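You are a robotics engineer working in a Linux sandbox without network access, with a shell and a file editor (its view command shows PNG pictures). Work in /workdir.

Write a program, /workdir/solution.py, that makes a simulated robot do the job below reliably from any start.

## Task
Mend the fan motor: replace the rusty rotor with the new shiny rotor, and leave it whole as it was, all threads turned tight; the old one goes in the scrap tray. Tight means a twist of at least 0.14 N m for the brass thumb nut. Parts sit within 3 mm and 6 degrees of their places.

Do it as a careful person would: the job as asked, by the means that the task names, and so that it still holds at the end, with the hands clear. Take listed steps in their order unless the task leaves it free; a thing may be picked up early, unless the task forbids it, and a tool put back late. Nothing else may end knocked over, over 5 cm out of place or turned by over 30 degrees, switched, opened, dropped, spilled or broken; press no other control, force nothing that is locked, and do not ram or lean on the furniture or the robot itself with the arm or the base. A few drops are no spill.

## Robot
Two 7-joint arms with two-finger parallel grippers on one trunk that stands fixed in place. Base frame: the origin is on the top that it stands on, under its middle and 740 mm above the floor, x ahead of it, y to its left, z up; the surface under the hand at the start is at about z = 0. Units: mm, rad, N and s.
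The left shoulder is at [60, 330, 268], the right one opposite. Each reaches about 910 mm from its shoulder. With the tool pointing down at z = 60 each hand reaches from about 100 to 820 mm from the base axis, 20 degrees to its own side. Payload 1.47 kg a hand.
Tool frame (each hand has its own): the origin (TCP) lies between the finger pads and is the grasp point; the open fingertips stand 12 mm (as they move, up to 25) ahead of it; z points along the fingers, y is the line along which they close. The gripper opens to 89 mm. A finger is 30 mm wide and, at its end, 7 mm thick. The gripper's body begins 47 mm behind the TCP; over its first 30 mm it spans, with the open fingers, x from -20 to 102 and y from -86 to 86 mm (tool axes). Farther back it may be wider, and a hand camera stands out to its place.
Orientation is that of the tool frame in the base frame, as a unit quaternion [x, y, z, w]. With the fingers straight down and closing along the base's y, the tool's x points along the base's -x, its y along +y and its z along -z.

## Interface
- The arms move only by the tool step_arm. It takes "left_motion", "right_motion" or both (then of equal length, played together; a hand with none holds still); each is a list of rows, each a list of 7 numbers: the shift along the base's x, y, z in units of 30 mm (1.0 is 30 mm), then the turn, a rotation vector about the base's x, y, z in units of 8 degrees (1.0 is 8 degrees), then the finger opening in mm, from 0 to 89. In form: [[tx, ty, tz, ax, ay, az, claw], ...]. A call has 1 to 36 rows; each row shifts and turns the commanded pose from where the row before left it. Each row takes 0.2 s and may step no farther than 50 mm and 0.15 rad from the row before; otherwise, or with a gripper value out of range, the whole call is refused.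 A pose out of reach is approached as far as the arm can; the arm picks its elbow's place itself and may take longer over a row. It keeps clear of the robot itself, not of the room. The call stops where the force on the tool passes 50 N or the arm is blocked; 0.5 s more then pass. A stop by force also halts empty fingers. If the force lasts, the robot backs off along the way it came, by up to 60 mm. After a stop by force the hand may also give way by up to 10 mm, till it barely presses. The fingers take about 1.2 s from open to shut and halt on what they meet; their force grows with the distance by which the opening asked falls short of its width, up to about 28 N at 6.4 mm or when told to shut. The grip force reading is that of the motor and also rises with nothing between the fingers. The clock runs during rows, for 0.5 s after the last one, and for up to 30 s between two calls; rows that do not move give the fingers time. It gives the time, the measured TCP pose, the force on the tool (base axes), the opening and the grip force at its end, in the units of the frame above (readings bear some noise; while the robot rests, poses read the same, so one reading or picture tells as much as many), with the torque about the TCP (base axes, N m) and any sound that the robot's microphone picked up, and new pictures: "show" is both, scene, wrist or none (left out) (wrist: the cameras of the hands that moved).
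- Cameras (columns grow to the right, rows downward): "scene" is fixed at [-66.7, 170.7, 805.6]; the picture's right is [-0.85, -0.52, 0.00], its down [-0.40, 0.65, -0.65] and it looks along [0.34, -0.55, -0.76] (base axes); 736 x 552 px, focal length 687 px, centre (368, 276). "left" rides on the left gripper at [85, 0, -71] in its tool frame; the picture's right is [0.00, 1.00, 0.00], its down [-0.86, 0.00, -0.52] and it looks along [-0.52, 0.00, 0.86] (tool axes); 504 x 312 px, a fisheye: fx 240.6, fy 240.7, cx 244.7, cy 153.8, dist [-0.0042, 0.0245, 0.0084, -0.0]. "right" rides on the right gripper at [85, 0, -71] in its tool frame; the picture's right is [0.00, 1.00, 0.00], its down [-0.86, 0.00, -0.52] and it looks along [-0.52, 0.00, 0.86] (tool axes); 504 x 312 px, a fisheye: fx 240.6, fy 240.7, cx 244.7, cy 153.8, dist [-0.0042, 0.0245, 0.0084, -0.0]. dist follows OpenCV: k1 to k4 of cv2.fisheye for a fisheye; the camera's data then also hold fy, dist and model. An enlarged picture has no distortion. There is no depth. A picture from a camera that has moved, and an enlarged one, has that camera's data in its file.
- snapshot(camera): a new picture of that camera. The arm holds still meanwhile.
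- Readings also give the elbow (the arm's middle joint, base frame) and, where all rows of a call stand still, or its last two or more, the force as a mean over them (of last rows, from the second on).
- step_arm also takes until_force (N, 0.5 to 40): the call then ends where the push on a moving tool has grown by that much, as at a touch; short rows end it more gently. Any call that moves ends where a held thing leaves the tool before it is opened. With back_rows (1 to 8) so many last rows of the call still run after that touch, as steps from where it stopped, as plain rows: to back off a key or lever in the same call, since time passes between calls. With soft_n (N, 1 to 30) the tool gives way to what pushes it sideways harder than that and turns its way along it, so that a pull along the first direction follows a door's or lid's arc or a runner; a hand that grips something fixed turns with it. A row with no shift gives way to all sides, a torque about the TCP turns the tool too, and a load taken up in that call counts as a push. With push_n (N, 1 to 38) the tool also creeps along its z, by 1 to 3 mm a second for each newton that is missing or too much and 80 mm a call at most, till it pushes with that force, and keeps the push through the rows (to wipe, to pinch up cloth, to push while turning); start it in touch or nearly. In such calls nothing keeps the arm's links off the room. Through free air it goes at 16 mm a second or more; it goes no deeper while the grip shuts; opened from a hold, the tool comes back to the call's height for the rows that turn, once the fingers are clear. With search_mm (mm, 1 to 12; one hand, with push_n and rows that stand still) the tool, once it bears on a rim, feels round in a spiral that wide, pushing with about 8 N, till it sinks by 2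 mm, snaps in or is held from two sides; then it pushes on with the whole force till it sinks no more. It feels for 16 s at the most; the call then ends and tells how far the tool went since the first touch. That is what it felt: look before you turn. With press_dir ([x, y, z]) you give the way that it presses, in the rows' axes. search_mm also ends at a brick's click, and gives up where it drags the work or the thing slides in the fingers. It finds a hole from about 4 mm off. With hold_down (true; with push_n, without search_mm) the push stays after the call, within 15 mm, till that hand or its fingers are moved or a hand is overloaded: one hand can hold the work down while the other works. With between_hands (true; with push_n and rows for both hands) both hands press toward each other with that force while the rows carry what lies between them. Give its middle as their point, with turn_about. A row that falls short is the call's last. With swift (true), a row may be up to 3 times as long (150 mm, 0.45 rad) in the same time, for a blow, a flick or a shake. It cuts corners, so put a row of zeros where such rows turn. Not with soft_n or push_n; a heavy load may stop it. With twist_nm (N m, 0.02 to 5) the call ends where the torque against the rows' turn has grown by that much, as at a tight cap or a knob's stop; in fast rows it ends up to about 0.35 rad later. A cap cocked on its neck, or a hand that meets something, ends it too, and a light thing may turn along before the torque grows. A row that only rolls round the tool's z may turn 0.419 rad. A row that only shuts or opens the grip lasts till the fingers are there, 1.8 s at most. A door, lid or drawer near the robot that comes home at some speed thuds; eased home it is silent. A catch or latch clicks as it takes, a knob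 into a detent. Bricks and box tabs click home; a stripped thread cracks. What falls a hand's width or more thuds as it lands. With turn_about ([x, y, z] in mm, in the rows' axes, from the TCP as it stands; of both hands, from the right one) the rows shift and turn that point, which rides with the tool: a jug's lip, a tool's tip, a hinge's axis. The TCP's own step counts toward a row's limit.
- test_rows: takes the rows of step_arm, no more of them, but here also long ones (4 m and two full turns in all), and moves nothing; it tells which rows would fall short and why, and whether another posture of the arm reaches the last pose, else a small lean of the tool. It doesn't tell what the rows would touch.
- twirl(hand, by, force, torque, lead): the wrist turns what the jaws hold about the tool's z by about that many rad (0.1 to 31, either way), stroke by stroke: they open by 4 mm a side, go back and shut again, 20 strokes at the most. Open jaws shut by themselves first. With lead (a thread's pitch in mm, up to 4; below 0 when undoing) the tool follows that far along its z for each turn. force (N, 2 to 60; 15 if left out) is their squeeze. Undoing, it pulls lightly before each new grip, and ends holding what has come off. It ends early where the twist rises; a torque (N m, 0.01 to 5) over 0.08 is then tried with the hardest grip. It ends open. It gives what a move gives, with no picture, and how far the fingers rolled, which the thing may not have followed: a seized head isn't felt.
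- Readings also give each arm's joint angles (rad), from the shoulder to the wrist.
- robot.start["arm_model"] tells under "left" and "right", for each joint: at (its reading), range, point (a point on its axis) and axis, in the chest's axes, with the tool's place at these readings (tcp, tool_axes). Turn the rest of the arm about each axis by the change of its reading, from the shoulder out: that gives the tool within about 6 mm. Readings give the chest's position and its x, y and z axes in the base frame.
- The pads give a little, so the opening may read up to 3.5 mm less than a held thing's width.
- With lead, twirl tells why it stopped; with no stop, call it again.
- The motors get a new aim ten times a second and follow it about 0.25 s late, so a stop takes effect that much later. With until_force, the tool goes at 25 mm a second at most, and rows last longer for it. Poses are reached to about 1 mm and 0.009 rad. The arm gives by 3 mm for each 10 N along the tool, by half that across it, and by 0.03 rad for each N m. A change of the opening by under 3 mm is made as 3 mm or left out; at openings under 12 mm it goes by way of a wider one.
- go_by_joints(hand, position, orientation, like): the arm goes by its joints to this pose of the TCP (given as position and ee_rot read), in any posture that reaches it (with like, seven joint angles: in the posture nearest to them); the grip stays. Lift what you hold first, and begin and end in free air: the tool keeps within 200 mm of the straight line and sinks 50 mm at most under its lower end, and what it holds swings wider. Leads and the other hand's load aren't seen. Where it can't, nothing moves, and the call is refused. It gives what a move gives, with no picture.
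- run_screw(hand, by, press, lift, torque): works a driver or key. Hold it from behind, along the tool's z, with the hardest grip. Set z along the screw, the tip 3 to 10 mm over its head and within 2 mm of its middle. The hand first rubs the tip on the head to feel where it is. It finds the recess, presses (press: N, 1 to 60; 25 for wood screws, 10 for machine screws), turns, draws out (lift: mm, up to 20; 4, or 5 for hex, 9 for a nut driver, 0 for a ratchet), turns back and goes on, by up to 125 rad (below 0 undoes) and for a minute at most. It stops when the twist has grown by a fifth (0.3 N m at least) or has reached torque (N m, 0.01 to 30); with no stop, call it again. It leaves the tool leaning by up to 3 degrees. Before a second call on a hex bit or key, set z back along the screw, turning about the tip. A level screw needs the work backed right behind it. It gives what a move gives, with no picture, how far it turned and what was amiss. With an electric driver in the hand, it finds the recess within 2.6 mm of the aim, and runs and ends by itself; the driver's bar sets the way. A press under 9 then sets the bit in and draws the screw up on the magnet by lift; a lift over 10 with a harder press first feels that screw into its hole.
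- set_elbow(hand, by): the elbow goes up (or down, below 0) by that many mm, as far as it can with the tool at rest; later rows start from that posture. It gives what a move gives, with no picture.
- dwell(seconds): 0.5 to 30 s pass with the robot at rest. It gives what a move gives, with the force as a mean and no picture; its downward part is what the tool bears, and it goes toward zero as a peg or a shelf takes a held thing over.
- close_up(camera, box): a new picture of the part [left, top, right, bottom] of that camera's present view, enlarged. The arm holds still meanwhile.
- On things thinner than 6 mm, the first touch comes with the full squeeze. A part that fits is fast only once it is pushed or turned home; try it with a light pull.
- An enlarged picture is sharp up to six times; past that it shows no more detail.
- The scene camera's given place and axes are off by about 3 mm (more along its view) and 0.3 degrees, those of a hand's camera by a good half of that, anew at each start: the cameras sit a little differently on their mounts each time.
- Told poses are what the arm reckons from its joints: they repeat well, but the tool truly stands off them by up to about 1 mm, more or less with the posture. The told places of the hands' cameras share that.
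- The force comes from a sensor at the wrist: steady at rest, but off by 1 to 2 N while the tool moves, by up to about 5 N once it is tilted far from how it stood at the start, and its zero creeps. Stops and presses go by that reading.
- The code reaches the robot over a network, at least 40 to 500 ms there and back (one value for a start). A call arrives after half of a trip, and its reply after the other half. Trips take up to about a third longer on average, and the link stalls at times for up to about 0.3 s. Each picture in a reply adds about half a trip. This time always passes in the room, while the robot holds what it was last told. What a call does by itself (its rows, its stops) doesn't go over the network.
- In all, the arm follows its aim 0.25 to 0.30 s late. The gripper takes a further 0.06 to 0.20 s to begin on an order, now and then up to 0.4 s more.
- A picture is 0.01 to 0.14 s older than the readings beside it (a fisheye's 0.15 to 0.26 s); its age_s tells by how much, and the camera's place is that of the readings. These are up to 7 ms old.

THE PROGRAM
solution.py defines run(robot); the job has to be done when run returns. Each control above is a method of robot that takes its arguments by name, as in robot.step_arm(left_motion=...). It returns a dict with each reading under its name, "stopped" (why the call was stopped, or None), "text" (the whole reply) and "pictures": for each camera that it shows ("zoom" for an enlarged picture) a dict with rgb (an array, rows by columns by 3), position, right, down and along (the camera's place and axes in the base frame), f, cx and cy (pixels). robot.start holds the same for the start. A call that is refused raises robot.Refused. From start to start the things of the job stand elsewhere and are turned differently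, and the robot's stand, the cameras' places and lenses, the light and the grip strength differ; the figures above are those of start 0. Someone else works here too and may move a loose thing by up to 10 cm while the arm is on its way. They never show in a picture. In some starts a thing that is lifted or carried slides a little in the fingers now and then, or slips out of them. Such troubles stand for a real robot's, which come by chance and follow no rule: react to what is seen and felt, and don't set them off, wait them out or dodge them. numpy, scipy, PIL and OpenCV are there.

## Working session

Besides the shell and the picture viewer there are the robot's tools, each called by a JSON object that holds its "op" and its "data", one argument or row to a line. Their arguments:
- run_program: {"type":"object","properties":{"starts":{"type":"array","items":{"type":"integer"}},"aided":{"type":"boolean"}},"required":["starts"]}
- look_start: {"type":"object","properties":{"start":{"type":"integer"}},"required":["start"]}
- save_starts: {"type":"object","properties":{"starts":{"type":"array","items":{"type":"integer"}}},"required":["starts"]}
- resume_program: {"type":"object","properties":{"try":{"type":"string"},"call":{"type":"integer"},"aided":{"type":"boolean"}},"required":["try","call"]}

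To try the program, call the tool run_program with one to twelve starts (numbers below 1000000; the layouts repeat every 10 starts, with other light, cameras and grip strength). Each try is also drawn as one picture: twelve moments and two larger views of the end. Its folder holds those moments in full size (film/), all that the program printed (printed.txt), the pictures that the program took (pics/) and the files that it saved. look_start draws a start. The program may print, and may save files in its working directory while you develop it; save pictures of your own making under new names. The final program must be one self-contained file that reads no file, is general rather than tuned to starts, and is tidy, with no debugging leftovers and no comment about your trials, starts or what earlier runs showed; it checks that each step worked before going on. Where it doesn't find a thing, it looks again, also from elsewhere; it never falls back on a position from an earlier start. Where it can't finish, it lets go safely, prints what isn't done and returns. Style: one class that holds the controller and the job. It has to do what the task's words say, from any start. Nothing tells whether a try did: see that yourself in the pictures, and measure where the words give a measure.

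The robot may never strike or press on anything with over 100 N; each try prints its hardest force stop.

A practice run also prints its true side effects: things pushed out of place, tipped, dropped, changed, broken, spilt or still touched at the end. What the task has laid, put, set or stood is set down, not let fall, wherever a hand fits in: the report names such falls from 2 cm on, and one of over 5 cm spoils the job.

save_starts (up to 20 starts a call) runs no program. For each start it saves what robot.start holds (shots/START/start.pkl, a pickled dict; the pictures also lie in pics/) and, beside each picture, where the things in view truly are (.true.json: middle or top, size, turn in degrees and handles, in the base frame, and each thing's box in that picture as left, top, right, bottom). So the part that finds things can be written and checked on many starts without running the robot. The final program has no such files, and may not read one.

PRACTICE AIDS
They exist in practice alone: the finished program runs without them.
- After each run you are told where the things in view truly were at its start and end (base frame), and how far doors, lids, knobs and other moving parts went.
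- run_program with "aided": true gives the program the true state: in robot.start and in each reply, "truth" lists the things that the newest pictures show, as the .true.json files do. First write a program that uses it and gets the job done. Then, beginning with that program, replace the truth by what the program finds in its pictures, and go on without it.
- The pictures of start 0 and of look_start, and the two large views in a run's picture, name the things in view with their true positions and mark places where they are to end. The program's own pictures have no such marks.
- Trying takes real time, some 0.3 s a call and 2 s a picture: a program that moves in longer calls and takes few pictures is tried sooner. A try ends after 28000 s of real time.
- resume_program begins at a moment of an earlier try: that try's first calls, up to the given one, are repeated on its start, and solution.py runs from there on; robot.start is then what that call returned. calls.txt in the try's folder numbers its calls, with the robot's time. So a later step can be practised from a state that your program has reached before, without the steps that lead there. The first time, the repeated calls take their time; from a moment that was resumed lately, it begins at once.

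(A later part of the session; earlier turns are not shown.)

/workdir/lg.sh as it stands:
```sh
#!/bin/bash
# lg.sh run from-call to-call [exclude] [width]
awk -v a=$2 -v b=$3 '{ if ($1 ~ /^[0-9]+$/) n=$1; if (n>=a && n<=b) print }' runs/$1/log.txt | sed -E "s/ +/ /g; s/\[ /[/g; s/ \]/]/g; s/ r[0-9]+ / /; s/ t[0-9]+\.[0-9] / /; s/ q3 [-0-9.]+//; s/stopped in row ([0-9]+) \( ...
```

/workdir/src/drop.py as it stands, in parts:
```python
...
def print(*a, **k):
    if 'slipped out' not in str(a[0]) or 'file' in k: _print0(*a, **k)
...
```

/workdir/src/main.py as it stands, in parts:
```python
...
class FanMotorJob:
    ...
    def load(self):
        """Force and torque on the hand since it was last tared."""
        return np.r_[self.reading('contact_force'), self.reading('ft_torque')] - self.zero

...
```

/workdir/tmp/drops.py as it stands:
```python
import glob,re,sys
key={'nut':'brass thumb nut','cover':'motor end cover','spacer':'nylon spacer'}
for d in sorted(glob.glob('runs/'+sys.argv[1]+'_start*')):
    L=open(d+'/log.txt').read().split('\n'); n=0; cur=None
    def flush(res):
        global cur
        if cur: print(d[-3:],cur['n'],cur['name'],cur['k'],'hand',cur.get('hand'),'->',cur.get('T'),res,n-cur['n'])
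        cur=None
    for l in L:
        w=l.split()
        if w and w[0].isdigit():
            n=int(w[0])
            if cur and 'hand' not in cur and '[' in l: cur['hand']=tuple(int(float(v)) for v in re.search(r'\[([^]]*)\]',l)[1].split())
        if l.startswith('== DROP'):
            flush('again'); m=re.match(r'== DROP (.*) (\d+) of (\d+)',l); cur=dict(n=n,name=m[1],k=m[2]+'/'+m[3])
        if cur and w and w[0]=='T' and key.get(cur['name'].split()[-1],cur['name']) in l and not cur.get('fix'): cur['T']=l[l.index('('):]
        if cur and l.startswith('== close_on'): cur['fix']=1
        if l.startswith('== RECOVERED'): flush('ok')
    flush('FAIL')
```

{"op": "run_program", "data": {
  "starts": [150,151,152,153,154,155,156,157,158,159,140,141],
  "aided": true
}}

```text
start 150: the program ran to its end; ended at 1664 s after 953 calls; force stops 0; side effects: fm nut on the floor; fm rotor was dropped, not set down; fm rotor old was dropped, not set down; fm bell was dropped, not set down; picture: runs/043_start150/film.png
truly, at the start (base frame, mm): fan motor body middle [207.0, -288.0, 63.0], turned -92.0 degrees; shiny rotor middle [272.0, -86.0, 75.0], turned -88.0 degrees; motor end cover middle [207.0, -288.0, 111.0], turned -92.0 degrees; brass thumb nut middle [209.0, -241.0, 122.0], turned -92.0 degrees; brass thumb nut middle [206.0, -336.0, 122.0], turned -92.0 degrees; rusty rotor middle [207.0, -288.0, 103.0], turned -92.0 degrees; scrap tray top [231.0, -563.0, 4.0], turned -109.0 degrees; blue work t-shirt middle [464.0, 145.0, 43.0], its own corners (two of the hem, then the upper outer ends) [[587.0, 86.0, 2.0], [471.0, 148.0, 1.0], [486.0, 278.0, 1.0], [481.0, 35.0, 1.0]], the middle of its top edge [345.0, 170.0, 4.0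], 14% lying open; fan motor leaflet middle [473.0, -287.0, 133.0], turned -84.0 degrees; motor parts rest middle [215.0, -34.0, 15.0], turned -88.0 degrees; scrap tray middle [231.0, -563.0, 16.0], turned -109.0 degrees
truly, at the end (base frame, mm): fan motor body middle [207.0, -289.0, 63.0], turned -92.0 degrees; shiny rotor middle [208.0, -288.0, 103.0], turned -30.0 degrees; motor end cover middle [208.0, -288.0, 111.0], turned 88.0 degrees; brass thumb nut middle [251.0, 108.0, 8.0], turned -68.0 degrees; brass thumb nut middle [-193.0, -885.0, -732.0], turned 117.0 degrees; rusty rotor middle [223.0, -560.0, 26.0], turned 161.0 degrees; scrap tray top [231.0, -563.0, 4.0], turned -109.0 degrees; scrap tray middle [231.0, -563.0, 16.0], turned -109.0 degrees; blue work t-shirt middle [464.0, 145.0, 43.0], its own corners (two of the hem, then the upper outer ends) [[587.0, 86.0, 2.0], [471.0, 148.0, 1.0], [486.0, 278.0, 1.0], [481.0, 35.0, 1.0]], the middle of its top edge [345.0, 170.0, 4.0], 14% lying open
Stopped: the second nut is not to be seen. Not done: screw on the second nut, screw on the first nut
calls 953 t 1663.9 real 2306

start 151: the program ran to its end; ended at 1804 s after 798 calls; force stops 0; side effects: none; picture: runs/043_start151/film.png
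truly, at the start (base frame, mm): fan motor body middle [189.0, -61.0, 63.0], turned -91.0 degrees; shiny rotor middle [203.0, 101.0, 75.0], turned -85.0 degrees; motor end cover middle [189.0, -61.0, 111.0], turned -91.0 degrees; brass thumb nut middle [191.0, -13.0, 122.0], turned -91.0 degrees; brass thumb nut middle [188.0, -109.0, 122.0], turned -91.0 degrees; rusty rotor middle [189.0, -61.0, 103.0], turned -91.0 degrees; scrap tray top [250.0, -376.0, 4.0], turned -84.0 degrees; fan motor leaflet middle [422.0, -18.0, 133.0], turned -80.0 degrees; scrap tray middle [250.0, -376.0, 16.0], turned -84.0 degrees
truly, at the end (base frame, mm): fan motor body middle [190.0, -61.0, 63.0], turned -91.0 degrees; shiny rotor middle [203.0, 101.0, 75.0], turned -85.0 degrees; nylon spacer middle [380.0, -441.0, 8.0], turned -120.0 degrees; motor end cover middle [410.0, -340.0, 21.0], turned -157.0 degrees; brass thumb nut middle [419.0, -479.0, 8.0], turned -73.0 degrees; brass thumb nut middle [370.0, -480.0, 8.0], turned -75.0 degrees; rusty rotor middle [190.0, -61.0, 103.0], turned -91.0 degrees; scrap tray top [250.0, -376.0, 4.0], turned -84.0 degrees; scrap tray middle [250.0, -376.0, 16.0], turned -84.0 degrees; blue work t-shirt middle [436.0, 358.0, 43.0], its own corners (two of the hem, then the upper outer ends) [[560.0, 302.0, 2.0], [442.0, 360.0, 1.0], [454.0, 491.0, 1.0], [456.0, 247.0, 1.0]], the middle of its top edge [316.0, 379.0, 4.0], 14% lying open
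Stopped: the spacer cannot be picked up. Not done: take off the spacer, scrap the rusty rotor, fit the shiny rotor, fit the spacer, fit the cover, screw on the second nut, screw on the first nut
calls 798 t 1804.0 real 2416

start 152: the program ran to its end; ended at 1048 s after 539 calls; force stops 0; side effects: none; picture: runs/043_start152/film.png
truly, at the start (base frame, mm): fan motor body middle [261.0, -281.0, 63.0], turned -86.0 degrees; shiny rotor middle [268.0, -54.0, 75.0], turned -76.0 degrees; motor end cover middle [261.0, -281.0, 111.0], turned -86.0 degrees; brass thumb nut middle [258.0, -234.0, 122.0], turned -86.0 degrees; brass thumb nut middle [265.0, -329.0, 122.0], turned -86.0 degrees; rusty rotor middle [261.0, -281.0, 103.0], turned -86.0 degrees; scrap tray top [269.0, -518.0, 4.0], turned -81.0 degrees; fan motor leaflet middle [465.0, -229.0, 133.0], turned -82.0 degrees; blue work t-shirt middle [457.0, 137.0, 43.0], its own corners (two of the hem, then the upper outer ends) [[582.0, 83.0, 2.0], [463.0, 140.0, 1.0], [474.0, 271.0, 1.0], [478.0, 27.0, 1.0]], the middle of its top edge [338.0, 157.0, 4.0], 14% lying open; scrap tray middle [269.0, -518.0, 16.0], turned -81.0 degrees; motor parts rest middle [201.0, -15.0, 15.0], turned -76.0 degrees
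truly, at the end (base frame, mm): fan motor body middle [261.0, -282.0, 63.0], turned -86.0 degrees; shiny rotor middle [292.0, -704.0, 22.0], turned -60.0 degrees; motor end cover middle [160.0, -59.0, 31.0], turned -31.0 degrees; brass thumb nut middle [390.0, -561.0, 8.0], turned -36.0 degrees; brass thumb nut middle [160.0, -632.0, 8.0], turned 127.0 degrees; rusty rotor middle [270.0, -504.0, 26.0], turned -169.0 degrees; scrap tray top [271.0, -516.0, 4.0], turned -80.0 degrees; scrap tray middle [271.0, -516.0, 16.0], turned -80.0 degrees; blue work t-shirt middle [457.0, 137.0, 43.0], its own corners (two of the hem, then the upper outer ends) [[582.0, 83.0, 2.0], [463.0, 140.0, 1.0], [474.0, 271.0, 1.0], [478.0, 27.0, 1.0]], the middle of its top edge [338.0, 157.0, 4.0], 14% lying open
Stopped: the shiny rotor cannot be picked up. Not done: fit the shiny rotor, fit the spacer, fit the cover, screw on the second nut, screw on the first nut
calls 539 t 1048.2 real 1500

start 153: the program ran to its end; ended at 237 s after 153 calls; force stops 0; side effects: none; picture: runs/043_start153/film.png
truly, at the start (base frame, mm): fan motor body middle [185.0, -146.0, 63.0], turned -70.0 degrees; shiny rotor middle [251.0, 100.0, 75.0], turned -87.0 degrees; motor end cover middle [185.0, -146.0, 111.0], turned -70.0 degrees; brass thumb nut middle [168.0, -101.0, 122.0], turned -70.0 degrees; brass thumb nut middle [201.0, -191.0, 122.0], turned -70.0 degrees; rusty rotor middle [185.0, -146.0, 103.0], turned -70.0 degrees; scrap tray top [192.0, -399.0, 4.0], turned -89.0 degrees; fan motor leaflet middle [430.0, -140.0, 133.0], turned -96.0 degrees
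truly, at the end (base frame, mm): fan motor body middle [184.0, -146.0, 63.0], turned -70.0 degrees; shiny rotor middle [251.0, 100.0, 75.0], turned -87.0 degrees; motor end cover middle [184.0, -146.0, 111.0], turned -70.0 degrees; brass thumb nut middle [-19.0, -58.0, 11.0], turned -46.0 degrees; brass thumb nut middle [201.0, -191.0, 122.0], turned -70.0 degrees; rusty rotor middle [184.0, -146.0, 103.0], turned -70.0 degrees; scrap tray top [192.0, -399.0, 4.0], turned -89.0 degrees; scrap tray middle [192.0, -399.0, 16.0], turned -89.0 degrees; blue work t-shirt middle [481.0, 287.0, 43.0], its own corners (two of the hem, then the upper outer ends) [[596.0, 214.0, 2.0], [487.0, 289.0, 1.0], [518.0, 417.0, 1.0], [485.0, 175.0, 1.0]], the middle of its top edge [366.0, 325.0, 4.0], 14% lying open
Stopped: the first nut is not to be seen. Not done: take off the first nut, take off the second nut, take off the cover, take off the spacer, scrap the rusty rotor, fit the shiny rotor, fit the spacer, fit the cover, screw on the second nut, screw on the first nut
calls 153 t 237.0 real 376

start 154: the program ran to its end; ended at 222 s after 128 calls; force stops 0; side effects: fm nut on the floor; picture: runs/043_start154/film.png
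truly, at the start (base frame, mm): fan motor body middle [219.0, 93.0, 63.0], turned -84.0 degrees; shiny rotor middle [286.0, 328.0, 75.0], turned -94.0 degrees; motor end cover middle [219.0, 93.0, 111.0], turned -84.0 degrees; brass thumb nut middle [214.0, 141.0, 122.0], turned -84.0 degrees; brass thumb nut middle [225.0, 45.0, 122.0], turned -84.0 degrees; rusty rotor middle [219.0, 93.0, 103.0], turned -84.0 degrees; scrap tray top [186.0, -169.0, 4.0], turned -93.0 degrees; fan motor leaflet middle [451.0, 85.0, 133.0], turned -94.0 degrees; motor parts rest middle [235.0, 387.0, 15.0], turned -94.0 degrees; blue work t-shirt middle [518.0, 467.0, 43.0], its own corners (two of the hem, then the upper outer ends) [[629.0, 387.0, 2.0], [525.0, 468.0, 1.0], [562.0, 594.0, 1.0], [516.0, 355.0, 1.0]], the middle of its top edge [405.0, 511.0, 4.0], 14% lying open; scrap tray middle [186.0, -169.0, 16.0], turned -93.0 degrees
truly, at the end (base frame, mm): fan motor body middle [219.0, 93.0, 63.0], turned -84.0 degrees; shiny rotor middle [286.0, 328.0, 75.0], turned -94.0 degrees; motor end cover middle [219.0, 93.0, 111.0], turned -84.0 degrees; brass thumb nut middle [38.0, 360.0, -732.0], turned 77.0 degrees; brass thumb nut middle [225.0, 45.0, 122.0], turned -84.0 degrees; rusty rotor middle [219.0, 93.0, 103.0], turned -84.0 degrees; scrap tray top [186.0, -169.0, 4.0], turned -93.0 degrees; scrap tray middle [186.0, -169.0, 16.0], turned -93.0 degrees; fan motor leaflet middle [451.0, 85.0, 133.0], turned -94.0 degrees
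Stopped: the first nut is not to be seen. Not done: take off the first nut, take off the second nut, take off the cover, take off the spacer, scrap the rusty rotor, fit the shiny rotor, fit the spacer, fit the cover, screw on the second nut, screw on the first nut
calls 126 t 221.7 real 358

start 155: the program ran to its end; ended at 1606 s after 993 calls; force stops 0; side effects: none; picture: runs/043_start155/film.png
truly, at the start (base frame, mm): fan motor body middle [210.0, -261.0, 63.0], turned -92.0 degrees; shiny rotor middle [257.0, -70.0, 75.0], turned -70.0 degrees; motor end cover middle [210.0, -261.0, 111.0], turned -92.0 degrees; brass thumb nut middle [212.0, -213.0, 122.0], turned -92.0 degrees; brass thumb nut middle [209.0, -309.0, 122.0], turned -92.0 degrees; rusty rotor middle [210.0, -261.0, 103.0], turned -92.0 degrees; scrap tray top [253.0, -564.0, 4.0], turned -86.0 degrees; scrap tray middle [253.0, -564.0, 16.0], turned -86.0 degrees; fan motor leaflet middle [485.0, -229.0, 133.0], turned -87.0 degrees; blue work t-shirt middle [443.0, 166.0, 43.0], its own corners (two of the hem, then the upper outer ends) [[568.0, 113.0, 2.0], [449.0, 169.0, 1.0], [458.0, 300.0, 1.0], [466.0, 56.0, 1.0]], the middle of its top edge [323.0, 185.0, 4.0], 14% lying open; motor parts rest middle [186.0, -37.0, 15.0], turned -70.0 degrees
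truly, at the end (base frame, mm): fan motor body middle [209.0, -262.0, 63.0], turned -93.0 degrees; shiny rotor middle [210.0, -261.0, 103.0], turned -100.0 degrees; motor end cover middle [210.0, -261.0, 111.0], turned -93.0 degrees; brass thumb nut middle [207.0, -310.0, 123.0], turned 143.0 degrees; brass thumb nut middle [444.0, -888.0, 7.0], turned 85.0 degrees; rusty rotor middle [253.0, -548.0, 26.0], turned -176.0 degrees; scrap tray top [253.0, -564.0, 4.0], turned -86.0 degrees; scrap tray middle [253.0, -564.0, 16.0], turned -86.0 degrees; fan motor leaflet middle [485.0, -229.0, 133.0], turned -87.0 degrees; blue work t-shirt middle [443.0, 166.0, 43.0], its own corners (two of the hem, then the upper outer ends) [[568.0, 113.0, 2.0], [449.0, 169.0, 1.0], [458.0, 300.0, 1.0], [466.0, 56.0, 1.0]], the middle of its top edge [323.0, 185.0, 4.0], 14% lying open
Stopped: the first nut is not to be seen. Not done: screw on the first nut
calls 993 t 1606.1 real 2417

start 156: the program ran to its end; ended at 1466 s after 754 calls; force stops 0; side effects: none; picture: runs/043_start156/film.png
truly, at the start (base frame, mm): fan motor body middle [252.0, -264.0, 63.0], turned -78.0 degrees; shiny rotor middle [240.0, -85.0, 75.0], turned -90.0 degrees; motor end cover middle [252.0, -264.0, 111.0], turned -78.0 degrees; brass thumb nut middle [242.0, -217.0, 122.0], turned -78.0 degrees; brass thumb nut middle [262.0, -311.0, 122.0], turned -78.0 degrees; rusty rotor middle [252.0, -264.0, 103.0], turned -78.0 degrees; scrap tray top [281.0, -554.0, 4.0], turned -91.0 degrees; blue work t-shirt middle [462.0, 152.0, 43.0], its own corners (two of the hem, then the upper outer ends) [[586.0, 96.0, 2.0], [468.0, 155.0, 1.0], [480.0, 285.0, 1.0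], [482.0, 42.0, 1.0]], the middle of its top edge [343.0, 174.0, 4.0], 14% lying open; scrap tray middle [281.0, -554.0, 16.0], turned -91.0 degrees; fan motor leaflet middle [456.0, -293.0, 133.0], turned -88.0 degrees; motor parts rest middle [185.0, -30.0, 15.0], turned -90.0 degrees
truly, at the end (base frame, mm): fan motor body middle [252.0, -264.0, 63.0], turned -79.0 degrees; shiny rotor middle [240.0, -85.0, 75.0], turned -90.0 degrees; nylon spacer middle [270.0, 101.0, 8.0], turned 156.0 degrees; motor end cover middle [141.0, -79.0, 31.0], turned 51.0 degrees; brass thumb nut middle [321.0, 0.0, 8.0], turned 47.0 degrees; brass thumb nut middle [190.0, 40.0, 18.0], turned -147.0 degrees; rusty rotor middle [252.0, -265.0, 103.0], turned -79.0 degrees; scrap tray top [281.0, -554.0, 4.0], turned -91.0 degrees; blue work t-shirt middle [462.0, 152.0, 43.0], its own corners (two of the hem, then the upper outer ends) [[586.0, 96.0, 2.0], [468.0, 155.0, 1.0], [480.0, 285.0, 1.0], [482.0, 42.0, 1.0]], the middle of its top edge [343.0, 174.0, 4.0], 14% lying open; motor parts rest middle [185.0, -30.0, 15.0], turned -90.0 degrees
Stopped: the spacer cannot be picked up. Not done: take off the spacer, scrap the rusty rotor, fit the shiny rotor, fit the spacer, fit the cover, screw on the second nut, screw on the first nut
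calls 754 t 1466.1 real 2093

start 157: the program ran to its end; ended at 184 s after 100 calls; force stops 0; side effects: none; picture: runs/043_start157/film.png
truly, at the start (base frame, mm): fan motor body middle [205.0, -322.0, 63.0], turned -78.0 degrees; shiny rotor middle [229.0, -110.0, 75.0], turned -87.0 degrees; motor end cover middle [205.0, -322.0, 111.0], turned -78.0 degrees; brass thumb nut middle [194.0, -275.0, 122.0], turned -78.0 degrees; brass thumb nut middle [215.0, -368.0, 122.0], turned -78.0 degrees; rusty rotor middle [205.0, -322.0, 103.0], turned -78.0 degrees; scrap tray top [202.0, -551.0, 4.0], turned -66.0 degrees; blue work t-shirt middle [473.0, 119.0, 43.0], its own corners (two of the hem, then the upper outer ends) [[592.0, 53.0, 2.0], [479.0, 121.0, 1.0], [501.0, 250.0, 1.0], [484.0, 7.0, 1.0]], the middle of its top edge [355.0, 150.0, 4.0], 14% lying open; scrap tray middle [202.0, -551.0, 16.0], turned -66.0 degrees; fan motor leaflet middle [470.0, -298.0, 133.0], turned -73.0 degrees
truly, at the end (base frame, mm): 
Stopped: the hand cannot get to a place. Not done: take off the first nut, take off the second nut, take off the cover, take off the spacer, scrap the rusty rotor, fit the shiny rotor, fit the spacer, fit the cover, screw on the second nut, screw on the first nut
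calls 100 t 184.4 real 308

start 158: the program ran to its end; ended at 902 s after 590 calls; force stops 0; side effects: none; picture: runs/043_start158/film.png
truly, at the start (base frame, mm): fan motor body middle [232.0, -304.0, 63.0], turned -104.0 degrees; shiny rotor middle [263.0, -70.0, 75.0], turned -77.0 degrees; motor end cover middle [232.0, -304.0, 111.0], turned -104.0 degrees; brass thumb nut middle [243.0, -257.0, 122.0], turned -104.0 degrees; brass thumb nut middle [220.0, -350.0, 122.0], turned -104.0 degrees; rusty rotor middle [232.0, -304.0, 103.0], turned -104.0 degrees; scrap tray top [231.0, -517.0, 4.0], turned -87.0 degrees; blue work t-shirt middle [458.0, 138.0, 43.0], its own corners (two of the hem, then the upper outer ends) [[583.0, 84.0, 2.0], [464.0, 141.0, 1.0], [475.0, 272.0, 1.0], [480.0, 28.0, 1.0]], the middle of its top edge [338.0, 158.0, 4.0], 14% lying open; fan motor leaflet middle [470.0, -291.0, 133.0], turned -81.0 degrees; motor parts rest middle [197.0, -28.0, 15.0], turned -77.0 degrees; scrap tray middle [231.0, -517.0, 16.0], turned -87.0 degrees
truly, at the end (base frame, mm): fan motor body middle [232.0, -304.0, 63.0], turned -104.0 degrees; shiny rotor middle [247.0, -215.0, 52.0], turned -98.0 degrees; nylon spacer middle [191.0, 20.0, 18.0], turned -38.0 degrees; motor end cover middle [159.0, -70.0, 31.0], turned -43.0 degrees; brass thumb nut middle [352.0, -599.0, 8.0], turned 100.0 degrees; brass thumb nut middle [220.0, -660.0, 8.0], turned 141.0 degrees; rusty rotor middle [227.0, -515.0, 26.0], turned -177.0 degrees; scrap tray top [229.0, -509.0, 4.0], turned -87.0 degrees; blue work t-shirt middle [458.0, 138.0, 43.0], its own corners (two of the hem, then the upper outer ends) [[583.0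, 84.0, 2.0], [464.0, 141.0, 1.0], [475.0, 272.0, 1.0], [480.0, 28.0, 1.0]], the middle of its top edge [338.0, 158.0, 4.0], 14% lying open; motor parts rest middle [197.0, -28.0, 15.0], turned -77.0 degrees
Stopped: the shiny rotor is not to be seen. Not done: fit the shiny rotor, fit the spacer, fit the cover, screw on the second nut, screw on the first nut
calls 590 t 901.6 real 1377

start 159: the program ran to its end; ended at 667 s after 376 calls; force stops 1, the hardest at 50 N; side effects: none; picture: runs/043_start159/film.png
truly, at the start (base frame, mm): fan motor body middle [226.0, 43.0, 63.0], turned -112.0 degrees; shiny rotor middle [277.0, 247.0, 75.0], turned -92.0 degrees; motor end cover middle [226.0, 43.0, 111.0], turned -112.0 degrees; brass thumb nut middle [245.0, 88.0, 122.0], turned -112.0 degrees; brass thumb nut middle [208.0, -1.0, 122.0], turned -112.0 degrees; rusty rotor middle [226.0, 43.0, 103.0], turned -112.0 degrees; scrap tray top [169.0, -186.0, 4.0], turned -90.0 degrees; fan motor leaflet middle [459.0, 43.0, 133.0], turned -99.0 degrees; motor parts rest middle [224.0, 305.0, 15.0], turned -92.0 degrees
truly, at the end (base frame, mm): fan motor body middle [226.0, 43.0, 63.0], turned -112.0 degrees; shiny rotor middle [277.0, 247.0, 75.0], turned -92.0 degrees; nylon spacer middle [226.0, 43.0, 103.0], turned -112.0 degrees; motor end cover middle [304.0, 507.0, 24.0], turned 102.0 degrees; brass thumb nut middle [160.0, 609.0, 8.0], turned -40.0 degrees; brass thumb nut middle [270.0, 620.0, 8.0], turned 46.0 degrees; rusty rotor middle [226.0, 44.0, 103.0], turned -112.0 degrees; scrap tray top [169.0, -186.0, 4.0], turned -90.0 degrees; scrap tray middle [169.0, -186.0, 16.0], turned -90.0 degrees; fan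 motor leaflet middle [459.0, 43.0, 133.0], turned -99.0 degrees
Stopped: the cover is not to be seen. Not done: take off the cover, take off the spacer, scrap the rusty rotor, fit the shiny rotor, fit the spacer, fit the cover, screw on the second nut, screw on the first nut
calls 370 t 666.7 real 1005

start 140: the program ran to its end; ended at 275 s after 184 calls; force stops 0; side effects: none; picture: runs/043_start140/film.png
truly, at the start (base frame, mm): fan motor body middle [207.0, -288.0, 63.0], turned -92.0 degrees; shiny rotor middle [272.0, -86.0, 75.0], turned -88.0 degrees; motor end cover middle [207.0, -288.0, 111.0], turned -92.0 degrees; brass thumb nut middle [209.0, -241.0, 122.0], turned -92.0 degrees; brass thumb nut middle [206.0, -336.0, 122.0], turned -92.0 degrees; rusty rotor middle [207.0, -288.0, 103.0], turned -92.0 degrees; scrap tray top [231.0, -563.0, 4.0], turned -109.0 degrees; scrap tray middle [231.0, -563.0, 16.0], turned -109.0 degrees; motor parts rest middle [215.0, -34.0, 15.0], turned -88.0 degrees; fan motor leaflet middle [473.0, -287.0, 133.0], turned -84.0 degrees; blue work t-shirt middle [464.0, 145.0, 43.0], its own corners (two of the hem, then the upper outer ends) [[587.0, 86.0, 2.0], [471.0, 148.0, 1.0], [486.0, 278.0, 1.0], [481.0, 35.0, 1.0]], the middle of its top edge [345.0, 170.0, 4.0], 14% lying open
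truly, at the end (base frame, mm): fan motor body middle [207.0, -288.0, 63.0], turned -92.0 degrees; shiny rotor middle [272.0, -86.0, 75.0], turned -88.0 degrees; motor end cover middle [207.0, -288.0, 111.0], turned -92.0 degrees; brass thumb nut middle [308.0, -44.0, 18.0], turned 144.0 degrees; brass thumb nut middle [205.0, -336.0, 122.0], turned -92.0 degrees; rusty rotor middle [207.0, -288.0, 103.0], turned -92.0 degrees; scrap tray top [231.0, -563.0, 4.0], turned -109.0 degrees; motor parts rest middle [215.0, -34.0, 15.0], turned -88.0 degrees; blue work t-shirt middle [464.0, 145.0, 43.0], its own corners (two of the hem, then the upper outer ends) [[587.0, 86.0, 2.0], [471.0, 148.0, 1.0], [486.0, 278.0, 1.0], [481.0, 35.0, 1.0]], the middle of its top edge [345.0, 170.0, 4.0], 14% lying open; fan motor leaflet middle [473.0, -287.0, 133.0], turned -84.0 degrees
Stopped: the first nut cannot be picked up. Not done: take off the first nut, take off the second nut, take off the cover, take off the spacer, scrap the rusty rotor, fit the shiny rotor, fit the spacer, fit the cover, screw on the second nut, screw on the first nut
calls 184 t 274.7 real 424

start 141: the program ran to its end; ended at 627 s after 285 calls; force stops 0; side effects: none; picture: runs/043_start141/film.png
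truly, at the start (base frame, mm): fan motor body middle [189.0, -61.0, 63.0], turned -91.0 degrees; shiny rotor middle [203.0, 101.0, 75.0], turned -85.0 degrees; motor end cover middle [189.0, -61.0, 111.0], turned -91.0 degrees; brass thumb nut middle [191.0, -13.0, 122.0], turned -91.0 degrees; brass thumb nut middle [188.0, -109.0, 122.0], turned -91.0 degrees; rusty rotor middle [189.0, -61.0, 103.0], turned -91.0 degrees; scrap tray top [250.0, -376.0, 4.0], turned -84.0 degrees; fan motor leaflet middle [422.0, -18.0, 133.0], turned -80.0 degrees; scrap tray middle [250.0, -376.0, 16.0], turned -84.0 degrees
truly, at the end (base frame, mm): 
Stopped: the cover is not to be seen. Not done: take off the cover, take off the spacer, scrap the rusty rotor, fit the shiny rotor, fit the spacer, fit the cover, screw on the second nut, screw on the first nut
calls 285 t 627.1 real 992
```

```bash
cd /workdir; python tmp/drops.py 043 | sed -E 's/ hand \(([-0-9]+), ([-0-9]+), [0-9]+\)/ @\1,\2/; s/ [0-9]\/[0-9]+//; s/ \([-0-9]+,[-0-9]+,12[23],[-0-9]+,0\)//'
```

```text
140 62 first nut @215,-33 -> (308,-44,18,144,0) FAIL 122
141 61 first nut @266,-166 -> (153,-263,11,-126,90) ok 126
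141 237 cover @271,-166 -> (313,-142,24,155,155) FAIL 48
150 63 first nut @214,-74 -> (263,-48,18,-46,0) ok 83
150 175 second nut @340,-599 -> (251,108,8,-68,0) (382,-774,8,-10,180) ok 115
150 301 cover @215,-33 -> (196,-68,31,-61,0) ok 39
150 355 spacer @160,-110 -> (180,-87,18,-45,0) ok 72
150 436 rusty rotor @217,-405 -> (330,-405,22,-133,90) ok 49
150 500 shiny rotor @207,-288 -> (347,-320,22,-160,90) ok 272
150 808 cover @203,-246 -> (214,-6,31,176,0) ok 64
150 886 second nut @206,-288 -> (251,108,8,-68,0) (-193,-885,-732,117,0) FAIL 67
151 61 first nut @247,-129 -> (202,-176,8,36,0) ok 69
151 191 second nut @317,-339 -> None ok 143
151 366 spacer @285,-251 -> (384,-268,8,-153,180) FAIL 432
152 64 first nut @389,-560 -> (344,-660,8,139,180) ok 93
152 274 shiny rotor @261,-205 -> (325,-181,22,-160,90) FAIL 265
153 64 first nut @190,152 -> (190,137,18,-47,0) FAIL 89
154 63 first nut @199,659 -> (38,360,-732,77,180) FAIL 63
155 97 second nut @386,-552 -> (341,-561,11,89,90) (444,-888,7,85,73) ok 219
155 347 spacer @198,-147 -> (356,-438,8,62,90) ok 197
155 611 spacer @232,-183 -> (320,2,8,34,90) ok 140
155 791 second nut @303,-410 -> None ok 149
156 58 first nut @184,-29 -> (185,-26,18,-26,0) ok 61
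156 149 second nut @218,-151 -> (321,0,8,47,0) (332,-159,8,148,180) ok 105
156 269 cover @140,-79 -> (128,-90,31,-36,0) ok 28
156 308 spacer @206,-108 -> (228,-143,8,141,90) FAIL 446
157 58 first nut @179,-143 -> (19,-245,8,-55,180) FAIL 42
158 63 first nut @296,-429 -> (267,-369,20,83,180) ok 99
158 228 spacer @217,-184 -> (220,-199,8,-66,0) ok 64
158 301 rusty rotor @230,-474 -> (183,-585,32,-175,77) ok 55
158 370 shiny rotor @242,-226 -> (247,-215,52,-98,37) FAIL 220
159 69 first nut @287,359 -> (300,391,18,76,180) ok 88
159 187 second nut @248,150 -> None ok 98
159 302 cover @299,509 -> (304,507,24,102,147) FAIL 68
```

```bash
cd /workdir && python tmp/rs.py 043_start140 62 130 | cut -c1-300; python tmp/rs.py 043_start153 64 150| cut -c1-300; python tmp/rs.py 043_start157 58 100| cut -c1-300;  python tmp/rs.py 043_start156 308 480| cut -c1-300; python tmp/rs.py 043_start155 97 200| cut -c1-300
```

```text
62:DROP Tthum(311,-48,20,158,44) Tthum(308,-44,18,144,0) 
64:recover 
66:locate 69:stray-[216 -51 10]0.06 75:stray-[217 -54 10]0.06 81:stray+[307 -44 10]0.92 t0 y49 ugrip([307 -44 38] yaw49/tilt0 32) 87:stray+[308 -43 10]0.96 t0 y49 
87:locate sight+ ugrip([307 -43 38] yaw49/tilt0 32) sight+ touch@55 close- 
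98:locate sight+ 
102:locate 105:stray+[307 -43 10]0.91 t0 y49 ugrip([307 -43 38] yaw19/tilt0 32) 112:stray+[307 -43 10]0.99 t0 y49 
112:locate sight+ 
116:locate 119:stray+[307 -43 10]0.92 t0 y49 ugrip([307 -43 38] yaw19/tilt0 32) 126:stray+[308 -43 10]0.93 t0 y49 
126:locate sight+ 
130:locate

64:DROP Tthum(190,137,18,-47,0) 
66:recover 
68:locate 71:stray+[189 136 10]0.99 t0 y75 x ugrip([189 136 38] yaw164/tilt0 32) 79:stray+[190 136 10]0.99 t0 y74 
79:locate sight+ x ugrip([189 136 38] yaw164/tilt0 32) sight+ Tthum(190,136,18,-47,0) close+ Tthum(190,137,43,-47,0) ugrip([240 -10 28] yaw150/tilt0 32) touch@279 Tthum(-16,-62,11,-46,90) 
101:recover Tthum(-19,-58,11,-46,90) 
103:locate 106:stray-[237 -14 0]0.06 112:stray-[237 -14 0]0.06 136:stray-[216 63 10]0.18 139:stray-[378 299 0]0.35

58:DROP Tthum(19,-245,8,-55,180) 
60:recover 
62:locate 65:stray-[198 -121 10]0.19 71:stray-[200 -131 10]0.19 77:stray+[19 -244 0]0.96 t180 y106 xxx 
81:drag_free touch@36 
89:locate 92:stray+[19 -244 0]0.96 t180 y115 sgrip([17 -241 31] yaw130/tilt25 32)

308:DROP Tspac(228,-143,8,141,90) 
310:recover 
312:locate 315:stray-[223 -118 10]0.42 321:stray-[186 -101 10]0.38 327:stray+[226 -143 0]0.94 t90 y48 sgrip([228 -149 27] yaw108/tilt0 28) touch@35 Tspac(227,-143,8,140,90) Tthum(190,40,18,-147,0) close+ 
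335:lay_down 0.00 Tspac(227,-144,33,140,90) touch@34 Tspac(271,99,8,-174,90) Tthum(190,40,17,-147,0) Tthum(190,40,18,-147,0) 
347:locate 350:stray+[270 99 0]0.88 t90 y94 ugrip([270 99 31] yaw93/tilt0 28) 357:stray+[270 98 0]0.92 t90 y94 sgrip([269 105 27] yaw93/tilt0 28) Tspac(269,99,8,-176,90) close+ 
366:lay_down 66 Tspac(269,99,33,-176,90) touch@24 Tspac(161,-629,10,140,24) Tspac(158,-630,8,142,0) 
380:locate 383:stray+[157 -629 0]0.96 t0 y-72 ugrip([157 -629 31] yaw-72/tilt0 28) 389:stray-[157 -629 0]0.77 sgrip([159 -636 27] yaw-71/tilt0 28) Tspac(158,-630,8,143,0) close+ 
397:lay_down 0.00 Tspac(158,-630,33,143,0) touch@27 Tspac(269,101,8,-32,0) 
411:locate 414:stray-[267 100 0]0.77 420:stray-[267 100 0]0.78 426:stray+[267 100 0]0.82 t0 y64 ugrip([267 100 31] yaw94/tilt0 28) 433:stray-[268 100 0]0.71 sgrip([270 107 27] yaw64/tilt0 28) Tspac(268,102,8,-32,0) close+ 
441:lay_down 0.00 Tspac(268,102,33,-32,0) touch@27 Tspac(269,101,8,17,0) 
453:locate 456:stray+[267 100 0]0.82 t0 y64 ugrip([267 100 31] yaw94/tilt0 28) 463:stray-[268 100 0]0.72 sgrip([270 106 27] yaw64/tilt0 28) Tspac(269,101,8,18,0) close+ 
471:lay_down 0.00 Tspac(269,101,33,18,0) touch@27 Tspac(269,101,8,68,0)

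97:DROP Tthum(341,-561,11,89,90)(741,-644,11,161,91) Tthum(444,-888,8,78,76) 
99:recover Tthum(444,-888,7,85,73) 
101:locate 104:stray-[398 -539 0]0.04 112:stray-[385 -550 0]0.04 118:stray+[338 -560 0]0.89 t90 y181 ugrip([338 -560 28] yaw5/tilt0 32) 125:stray+[338 -560 0]0.82 t48 y-10 sgrip([332 -555 27] yaw-39/tilt0 32) touch@56 close- 
134:drag_free touch@45 Tthum(341,-559,11,89,90) Tthum(341,-571,11,89,90) 
143:locate 147:stray-[346 -574 0]0.39 156:stray-[348 -579 0]0.38 163:stray-[343 -575 0]0.59
```

```bash
cd /workdir && python tmp/rs.py 043_start152 274 460 | cut -c1-300; python tmp/rs.py 043_start151 366 560| cut -c1-260; grep -n -B3 "50 N\|passed" runs/043_start159/log.txt | cut -c1-330 | head -12
```

```text
274:DROP Troto(347,-173,22,26,90) Troto(348,-172,22,23,90) 
276:recover 
278:locate 282:stray-[249 -209 10]0.43 289:stray-[262 -222 10]0.42 296:stray+[338 -153 0]0.76 t90 y295 
297:drag_free touch@66 Troto(349,-172,22,23,90) Tmoto(467,-229,133,-82,0) 
306:locate 309:stray+[340 -153 0]0.78 t90 y295 
310:drag_free touch@67 Troto(350,-171,22,23,90) Tmoto(468,-230,133,-82,0) 
319:locate 322:stray+[340 -149 0]0.76 t80 y295 
323:drag_free touch@65 Troto(351,-171,22,23,90) Tmoto(469,-230,133,-82,0) 
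332:locate 335:stray+[340 -151 0]0.79 t90 y292 
336:drag_free touch@65 Tmoto(469,-230,133,-83,0) 
345:locate 348:stray+[340 -149 0]0.80 t80 y295 
349:drag_free touch@65 
357:locate 360:stray+[342 -151 0]0.76 t90 y292 
361:drag_free touch@67 
370:locate 373:stray+[340 -151 0]0.76 t90 y295 
374:drag_free touch@67 
383:locate 386:stray+[340 -149 0]0.77 t80 y295 
387:drag_free touch@67 Troto(342,-174,22,21,90) 
396:locate 399:stray+[332 -154 0]0.97 t90 y292 
400:drag_free touch@67 Troto(334,-178,22,20,90) 
409:locate sight+ 
412:locate 415:stray+[327 -156 0]0.96 t80 y292 
416:drag_free touch@67 Troto(325,-181,22,-160,90) 
425:locate sight+ 
428:locate 431:stray+[317 -160 0]0.98 t80 y292 sgrip([316 -158 39] yaw112/tilt25 59) close+ 
439:lay_down 23.50 touch@43 Troto(312,-689,22,127,90) Troto(312,-689,22,125,90) 
452:locate 455:stray+[327 -674 0]0.90 t90 y217 sgrip([285 -706 39] yaw-143/tilt25 26)

366:DROP Tspac(384,-268,8,-153,180) 
368:recover 
370:locate 373:stray-[286 -272 0]0.36 381:stray-[288 -272 0]0.35 387:stray+[383 -267 0]0.82 t0 y11 sgrip([383 -273 31] yaw-94/tilt25 28) Tspac(384,-268,8,-154,180) close+ 
395:lay_down -25.00 Tspac(384,-269,33,-154,180) touch@30 Tspac(379,-441,8,171,180) Tspac(379,-441,8,172,180) 
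407:locate 410:stray+[380 -440 0]0.89 t0 y-19 ugrip([380 -440 31] yaw-94/tilt0 28) 417:stray-[380 -439 0]0.61 sgrip([386 -442 27] yaw-19/tilt0 28) Tspac(380,-440,8,171,180) close+ 
425:lay_down 0.00 Tspac(379,-440,33,171,180) touch@27 Tspac(379,-440,8,-116,180) 
437:locate 440:stray+[380 -439 0]0.89 t0 y-19 ugrip([380 -439 31] yaw-93/tilt0 28) 447:stray-[380 -439 0]0.62 sgrip([386 -441 27] yaw-19/tilt0 28) Tspac(380,-439,8,-117,180) close+ 
455:lay_down 0.00 Tspac(380,-440,33,-117,180) touch@27 Tspac(379,-440,8,-27,180) 
467:locate 470:stray+[380 -438 0]0.89 t0 y-19 ugrip([380 -438 31] yaw-93/tilt0 28) 477:stray-[380 -438 0]0.63 sgrip([387 -441 27] yaw-19/tilt0 28) Tspac(380,-439,8,-26,180) close+ 
485:lay_down 0.00 Tspac(379,-438,33,-26,180) touch@27 Tspac(379,-440,8,65,180) 
497:locate 500:stray+[380 -439 0]0.91 t0 y-19 ugrip([380 -439 31] yaw-93/tilt0 28) 507:stray-[380 -440 0]0.63 sgrip([386 -441 27] yaw-19/tilt0 28) Tspac(379,-440,8,64,180) close+ 
515:lay_down 0.00 Tspac(379,-440,33,64,180) touch@26 Tspac(380,-440,8,154,180) 
527:locate 530:stray+[380 -438 0]0.90 t0 y-19 ugrip([380 -438 31] yaw-93/tilt0 28) 537:stray-[380 -438 0]0.64 sgrip([387 -441 27] yaw-19/tilt0 28) Tspac(380,-439,8,155,180) close+ 
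545:lay_down 0.00 Tspac(380,-439,33,155,180) touch@27 Tspac(379,-440,8,-115,180) Tspac(379,-441,8,-115,180) 
557:locate 560:stray+[380 -440 0]0.92 t0 y-19
685-   356 go_b t643.7 r978 [303.9 889.7 279.5] yaw66.4/tilt3.4 F [-31.3   1.2  -2.2] T [-0.17 -2.3   0.06] op 39.9 0.0 q3 -0.09  
686-   358 close_up [111, 0, 380, 269]
687-      -> search arr100 [320.  884.7   5. ] 150 => ([273.5 902.7   5. ] yaw-170.9/tilt0.0 0.33)
688:   359 go_b t647.1 r983 [305.9 897.8 296.7] yaw63.8/tilt7.3 F [-0.3  0.2  0.8] T [-0.04 -0.02 -0.02] op 39.9 0.0 q3 -0.17  stopped (left hand): the force on the tool passed its limit at 50 N (the readings are from after the stop); the commanded pose is now the measured one
```

```bash
cd /workdir && ./lg.sh 043_start152 455 480 "search|best|^ T " 230 | head -50; ./lg.sh 043_start157 92 100 "search|best|^ T " 260; python - <<'E'
import json,glob
for f in glob.glob('shots/2/**/*.true.json',recursive=True)+glob.glob('shots/2/*.true.json'):
    d=json.load(open(f))
    for t in (d if isinstance(d,list) else d.get('things',[])):
        if 'leaflet' in t['name']: print(t); break
    break
E
```

```text
 455 close_up [156, 0, 335, 179]
 -> sight_stray => True
 -> locate => True
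== try_to_take shiny rotor
== rescue_rotor shiny rotor
== stray_grip shiny rotor (0) (50) ((-25 5))
 456 test every row is in reach
 -> stray_grip => ([285.25 -706.13 39.36] yaw-143.4/tilt25.0 26)
== hover [285.25 -706.13 39.36] yaw-143.4/tilt25.0 26
 457 go_b [285.2 -706.4 279.7] yaw-59.1 F [-0.1 0. 0.3] T [0.01 0.03 -0.01] op 61.1 0.0 
 458 step4 [285.4 -706.1 279.6] yaw-143.3/tilt0.1 F [-0.2 0.5 -0.5] T [-0.06 0.02 -0.01] op 25.9 0.1 
 459 step4 [285.1 -706.8 279.9] yaw-143.5/tilt25.2 F [1.5 -2.2 0.4] T [0.26 0.28 0.16] op 25.9 0.2 
 460 step5 [285.1 -705.3 83.9] yaw-143.2/tilt24.9 F [1.4 -1.4 1.3] T [0.16 0.29 0.12] op 25.9 0.1 uf8 
== close_on shiny rotor ([285.25 -706.13 39.36] yaw-143.4/tilt25.0 26)
 461 step1 [285. -705.5 84.2] yaw-143.2/tilt24.9 F [1.5 -1.5 1.5] T [0.16 0.32 0.13] op 25.9 0.1 
 462 step2 [285.1 -705.5 39.3] yaw-143.2/tilt25.0 F [1.2 -1.1 1.2] T [0.12 0.25 0.09] op 25.9 0.1 uf4 
 463 step2 [285. -705.6 39.5] yaw-143.2/tilt24.9 F [1.3 -1.6 1.9] T [0.16 0.29 0.11] op 7.7 27.6 
 -> close_on => True
== lay_down shiny rotor 65 -17
 464 step1 [285. -705.6 64.3] yaw-143.3/tilt24.8 F [1.1 -1.4 -0.5] T [0.1 0.26 0.07] op 7.7 28.3 uf9 
 465 step7 [284.6 -705.2 280.2] yaw-143.3/tilt24.8 F [1.2 -1.5 -1.9] T [0.16 0.29 0.11] op 7.7 27.6 
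 466 step4 [285. -706. 280.5] yaw-143.4 F [-0.5 -0.1 -2.6] T [-0.01 0.02 -0.01] op 7.7 28.5 
 467 test every row is in reach
== hover [364.28 -657.41 91.49] yaw25.0/tilt65.0 22
 468 go_b [364.1 -657. 279.5] yaw-47.1/tilt0.3 F [-0.3 0. -2.8] T [0.03 -0.01 -0.02] op 7.7 27.6 
 469 step4 [363.9 -657.4 279.7] yaw24.8/tilt0.2 F [-0.1 0.2 -2.9] T [-0.02 0.03 -0.02] op 7.7 27.5 
 470 step9 [364. -657.5 279.8] yaw25.0/tilt65.2 F [2.3 -4.1 -0.5] T [0.08 0.58 0.62] op 7.7 28.2 
 471 step4 [364.3 -657.5 136.5] yaw24.9/tilt65.0 F [2.8 -3.9 -0.1] T [0.05 0.65 0.63] op 7.7 27.8 uf8 
 472 step13 [364.1 -657.9 86.] yaw24.9/tilt65.0 F [2.5 -3.9 -0.3] T [0.06 0.62 0.61] op 7.7 28.1 uf2.5 
== release
 473 step2 [364.3 -657.6 85.7] yaw24.9/tilt65.0 F [2.6 -3.7 2.5] T [0.1 0.51 0.58] op 25.9 0.0 
 474 step6 [364.2 -657.4 281.1] yaw24.7/tilt64.9 F [2.3 -3.8 2.5] T [0.12 0.48 0.58] op 25.9 0.1 
 475 step9 [364. -658.6 280.2] yaw24.8/tilt0.2 F [-0.5 0.3 -0.1] T [-0.04 -0.04 -0.03] op 25.9 0.0 
== locate shiny rotor
 476 go_b [380. -650.1 280.3] yaw-44.9/tilt0.1 F [-0.2 0. 0.1] T [0.01 0. -0.02] op 25.9 0.0 
== sight shiny rotor 12
 478 close_up [204, 46, 288, 130]
 -> fit arr40 [377.64 -658.81 0.] yaw-41.3 => ([377.65 -658.54 0.] yaw-41.3 [-0.94 2.61 -0.97 -0. -0. -0.] 0.25)
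 -> sight => False
== sight_stray shiny rotor 22
 479 close_up [156, 0, 335, 178]
 -> sight_stray => True
 -> locate => True
== try_to_take shiny rotor
== rescue_rotor shiny rotor
== stray_grip shiny rotor (0 180) (0 50 70) ((0 -7) (-25 5) (0 7))
 480 test every row is in reach
 -> stray_grip => ([366.2 -657.1 35.4] yaw-152.2 59.40)
== hover [366.2 -657.1 35.4] yaw-152.2 59.40
 92 close_up [202, 67, 286, 151]
 -> sight_stray => True
 -> locate => True
== try_to_take first nut
== rescue first nut
== upright_grip first nut [19.71 -244.78 0.] 1
== stray_grip first nut list25
 93 test every row is in reach
 -> stray_grip => ([17.07 -241.65 31.36] yaw130.1/tilt25.0 32)
== hover [17.07 -241.65 31.36] yaw130.1/tilt25.0 32
 94 go_b [1.2 -208.4 279.8] yaw116.1/tilt0.1 F [0.4 0.7 0.7] T [-0.12 0.05 0.] op 0.0 23.0 
 95 step1 [1.2 -208.4 279.8] yaw129.9/tilt0.3 F [0.3 0.4 0.5] T [-0.07 0.04 -0.01] op 32.0 0.0 
 96 step4 [1.2 -208.4 279.7] yaw129.9/tilt25.0 F [0.1 0.3 0.1] T [-0.04 0.02 -0.02] op 32.0 0.1 
 97 step5 [14.3 -236. 112.1] yaw129.9/tilt25.0 F [-0.1 0.9 0.6] T [-0.09 -0.01 -0.04] op 32.0 0.0 uf8 right hand out of reach, approached as far as the arm can: row 5 (row 5: the arm would meet the robot's body; short by 36.0 mm and 0.0 rad)
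== close_on first nut ([17.07 -241.65 31.36] yaw130.1/tilt25.0 32)
 98 step1 [14.6 -237.4 112.3] yaw130.0/tilt24.9 F [-0.1 0.9 0.1] T [-0.11 -0.02 -0.03] op 32.0 0.0 right hand out of reach, approached as far as the arm can: row 1 (row 1: the arm would meet the robot's body; short by 5.0 mm and 0.0 rad)
== let_go
 99 step2 [14.6 -237.3 112.2] yaw130.0/tilt24.9 F [0.1 0.7 0.1] T [-0.08 0. -0.03] op 40.0 0.1 
 100 step5 [15. -237.4 279.6] yaw130.0/tilt24.9 F [0.1 0.8 0.3] T [-0.1 0.02 -0.05] op 40.0 0.1 
{'name': 'fan motor leaflet', 'centre': [465.0, -229.0, 133.0], 'size': [420.0, 193.0, 265.0], 'yaw': -82.0, 'tilt': 0, 'foot_top_z': [0.0, 265.0], 'box': [302, 81, 571, 372]}
```

```bash
cd /workdir && for r in 043_start152 043_start150; do echo $r; grep -n -A22 "== lay_down shiny rotor 65" runs/$r/log.txt | grep -E "lay_down|T shiny|uf2.5|'until_force': 2.5|== hover" | sed -E 's/ +/ /g' | cut -c1-110; done; python tmp/rs.py 043_start150 500 772 | cut -c1-200 | head -40
```

```text
043_start152
946:== lay_down shiny rotor 65 -17
948- T shiny rotor (308,-689,37,38,57)
950- T shiny rotor (299,-695,245,37,12)
952- T shiny rotor (286,-706,241,37,13)
954- T shiny rotor (286,-705,241,37,13)
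955-== hover [ 364.28 -657.41 91.49] yaw25.0/tilt65.0 22
957- T shiny rotor (364,-657,240,133,13)
959- T shiny rotor (364,-657,240,-155,13)
961- T shiny rotor (390,-646,252,-155,31)
963- T shiny rotor (390,-646,108,-155,31)
964- 472 step13 t912.2 r1335 [ 364.1 -657.9 86. ] yaw24.9/tilt65.0 F [ 2.5 -3.9 -0.3] T [0.06 0.62 0.61] op 7.
965- T shiny rotor (391,-646,57,-155,31)
968- T shiny rotor (354,-663,22,115,90)
043_start150
1455:== lay_down shiny rotor 65 -17
1457- T shiny rotor (420,-667,47,138,90)
1459- T shiny rotor (420,-667,263,138,90)
1461- T shiny rotor (413,-675,252,122,65)
1463-== hover [ 284.44 -438.01 91.74] yaw27.4/tilt65.0 22
1465- T shiny rotor (266,-428,250,-132,65)
1467- T shiny rotor (266,-448,251,-78,65)
1469- T shiny rotor (300,-430,249,-97,0)
1471- T shiny rotor (300,-431,106,-97,0)
1472- 716 step13 t1314.0 r1855 [ 284.9 -438.7 94.1] yaw27.0/tilt64.7 F [-0.3 0.1 -3.4] T [ 0.01 -0.13 -0.03] o
1473- T shiny rotor (300,-431,63,-97,1)
1476- T shiny rotor (301,-431,63,-97,1)

500:DROP Troto(367,-313,22,-159,90) 
502:recover 
511:locate 516:stray-[186 -309 10]-1.00 523:stray-[186 -309 10]-1.00 530:stray-[249 -318 10]0.49 534:stray-[208 -349 10]0.46 538:stray-[132 -314 0]0.53 545:stray-[183 -327 91]0.51 549:stray-[213 -286 
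576:drag_free touch@66 Troto(366,-313,22,-159,90) Troto(364,-314,22,-159,90) 
585:locate 588:stray+[355 -292 0]0.93 t90 y292 
589:drag_free touch@67 Troto(356,-317,22,-159,90) 
598:locate 601:stray+[347 -296 0]0.97 t90 y292 
602:drag_free touch@67 
611:locate 614:stray+[347 -294 0]1.00 t90 y292 
615:drag_free touch@67 
624:locate 627:stray+[347 -294 0]0.99 t90 y292 
628:drag_free touch@67 
637:locate 640:stray+[347 -296 0]0.98 t90 y292 
641:drag_free touch@67 Troto(347,-320,22,-160,90) 
650:locate 653:stray+[337 -298 0]0.97 t90 y292 sgrip([336 -295 39] yaw111/tilt25 59) Troto(347,-321,22,-159,90) close+ 
661:lay_down 23.50 touch@39 Troto(420,-649,22,-2,90) 
673:locate 676:stray+[417 -669 0]0.86 t90 y88 sgrip([417 -662 35] yaw87/tilt0 59) Troto(418,-649,22,-2,90) close+ 
684:lay_down 23.50 touch@35 Troto(421,-669,22,137,90) 
696:locate 699:stray+[434 -651 0]0.86 t90 y228 sgrip([399 -690 39] yaw-131/tilt25 26) Troto(420,-667,22,138,90) close+ 
707:lay_down -17 touch@94 
719:locate sight+ ugrip([300 -431 115] yaw-82/tilt0 26) sight+ close+ touch@127 
744:locate sight+ ugrip([271 -86 127] yaw79/tilt0 26) sight+ close+ touch@154 touch@189 
772:RECOVERED 
772:locate
```

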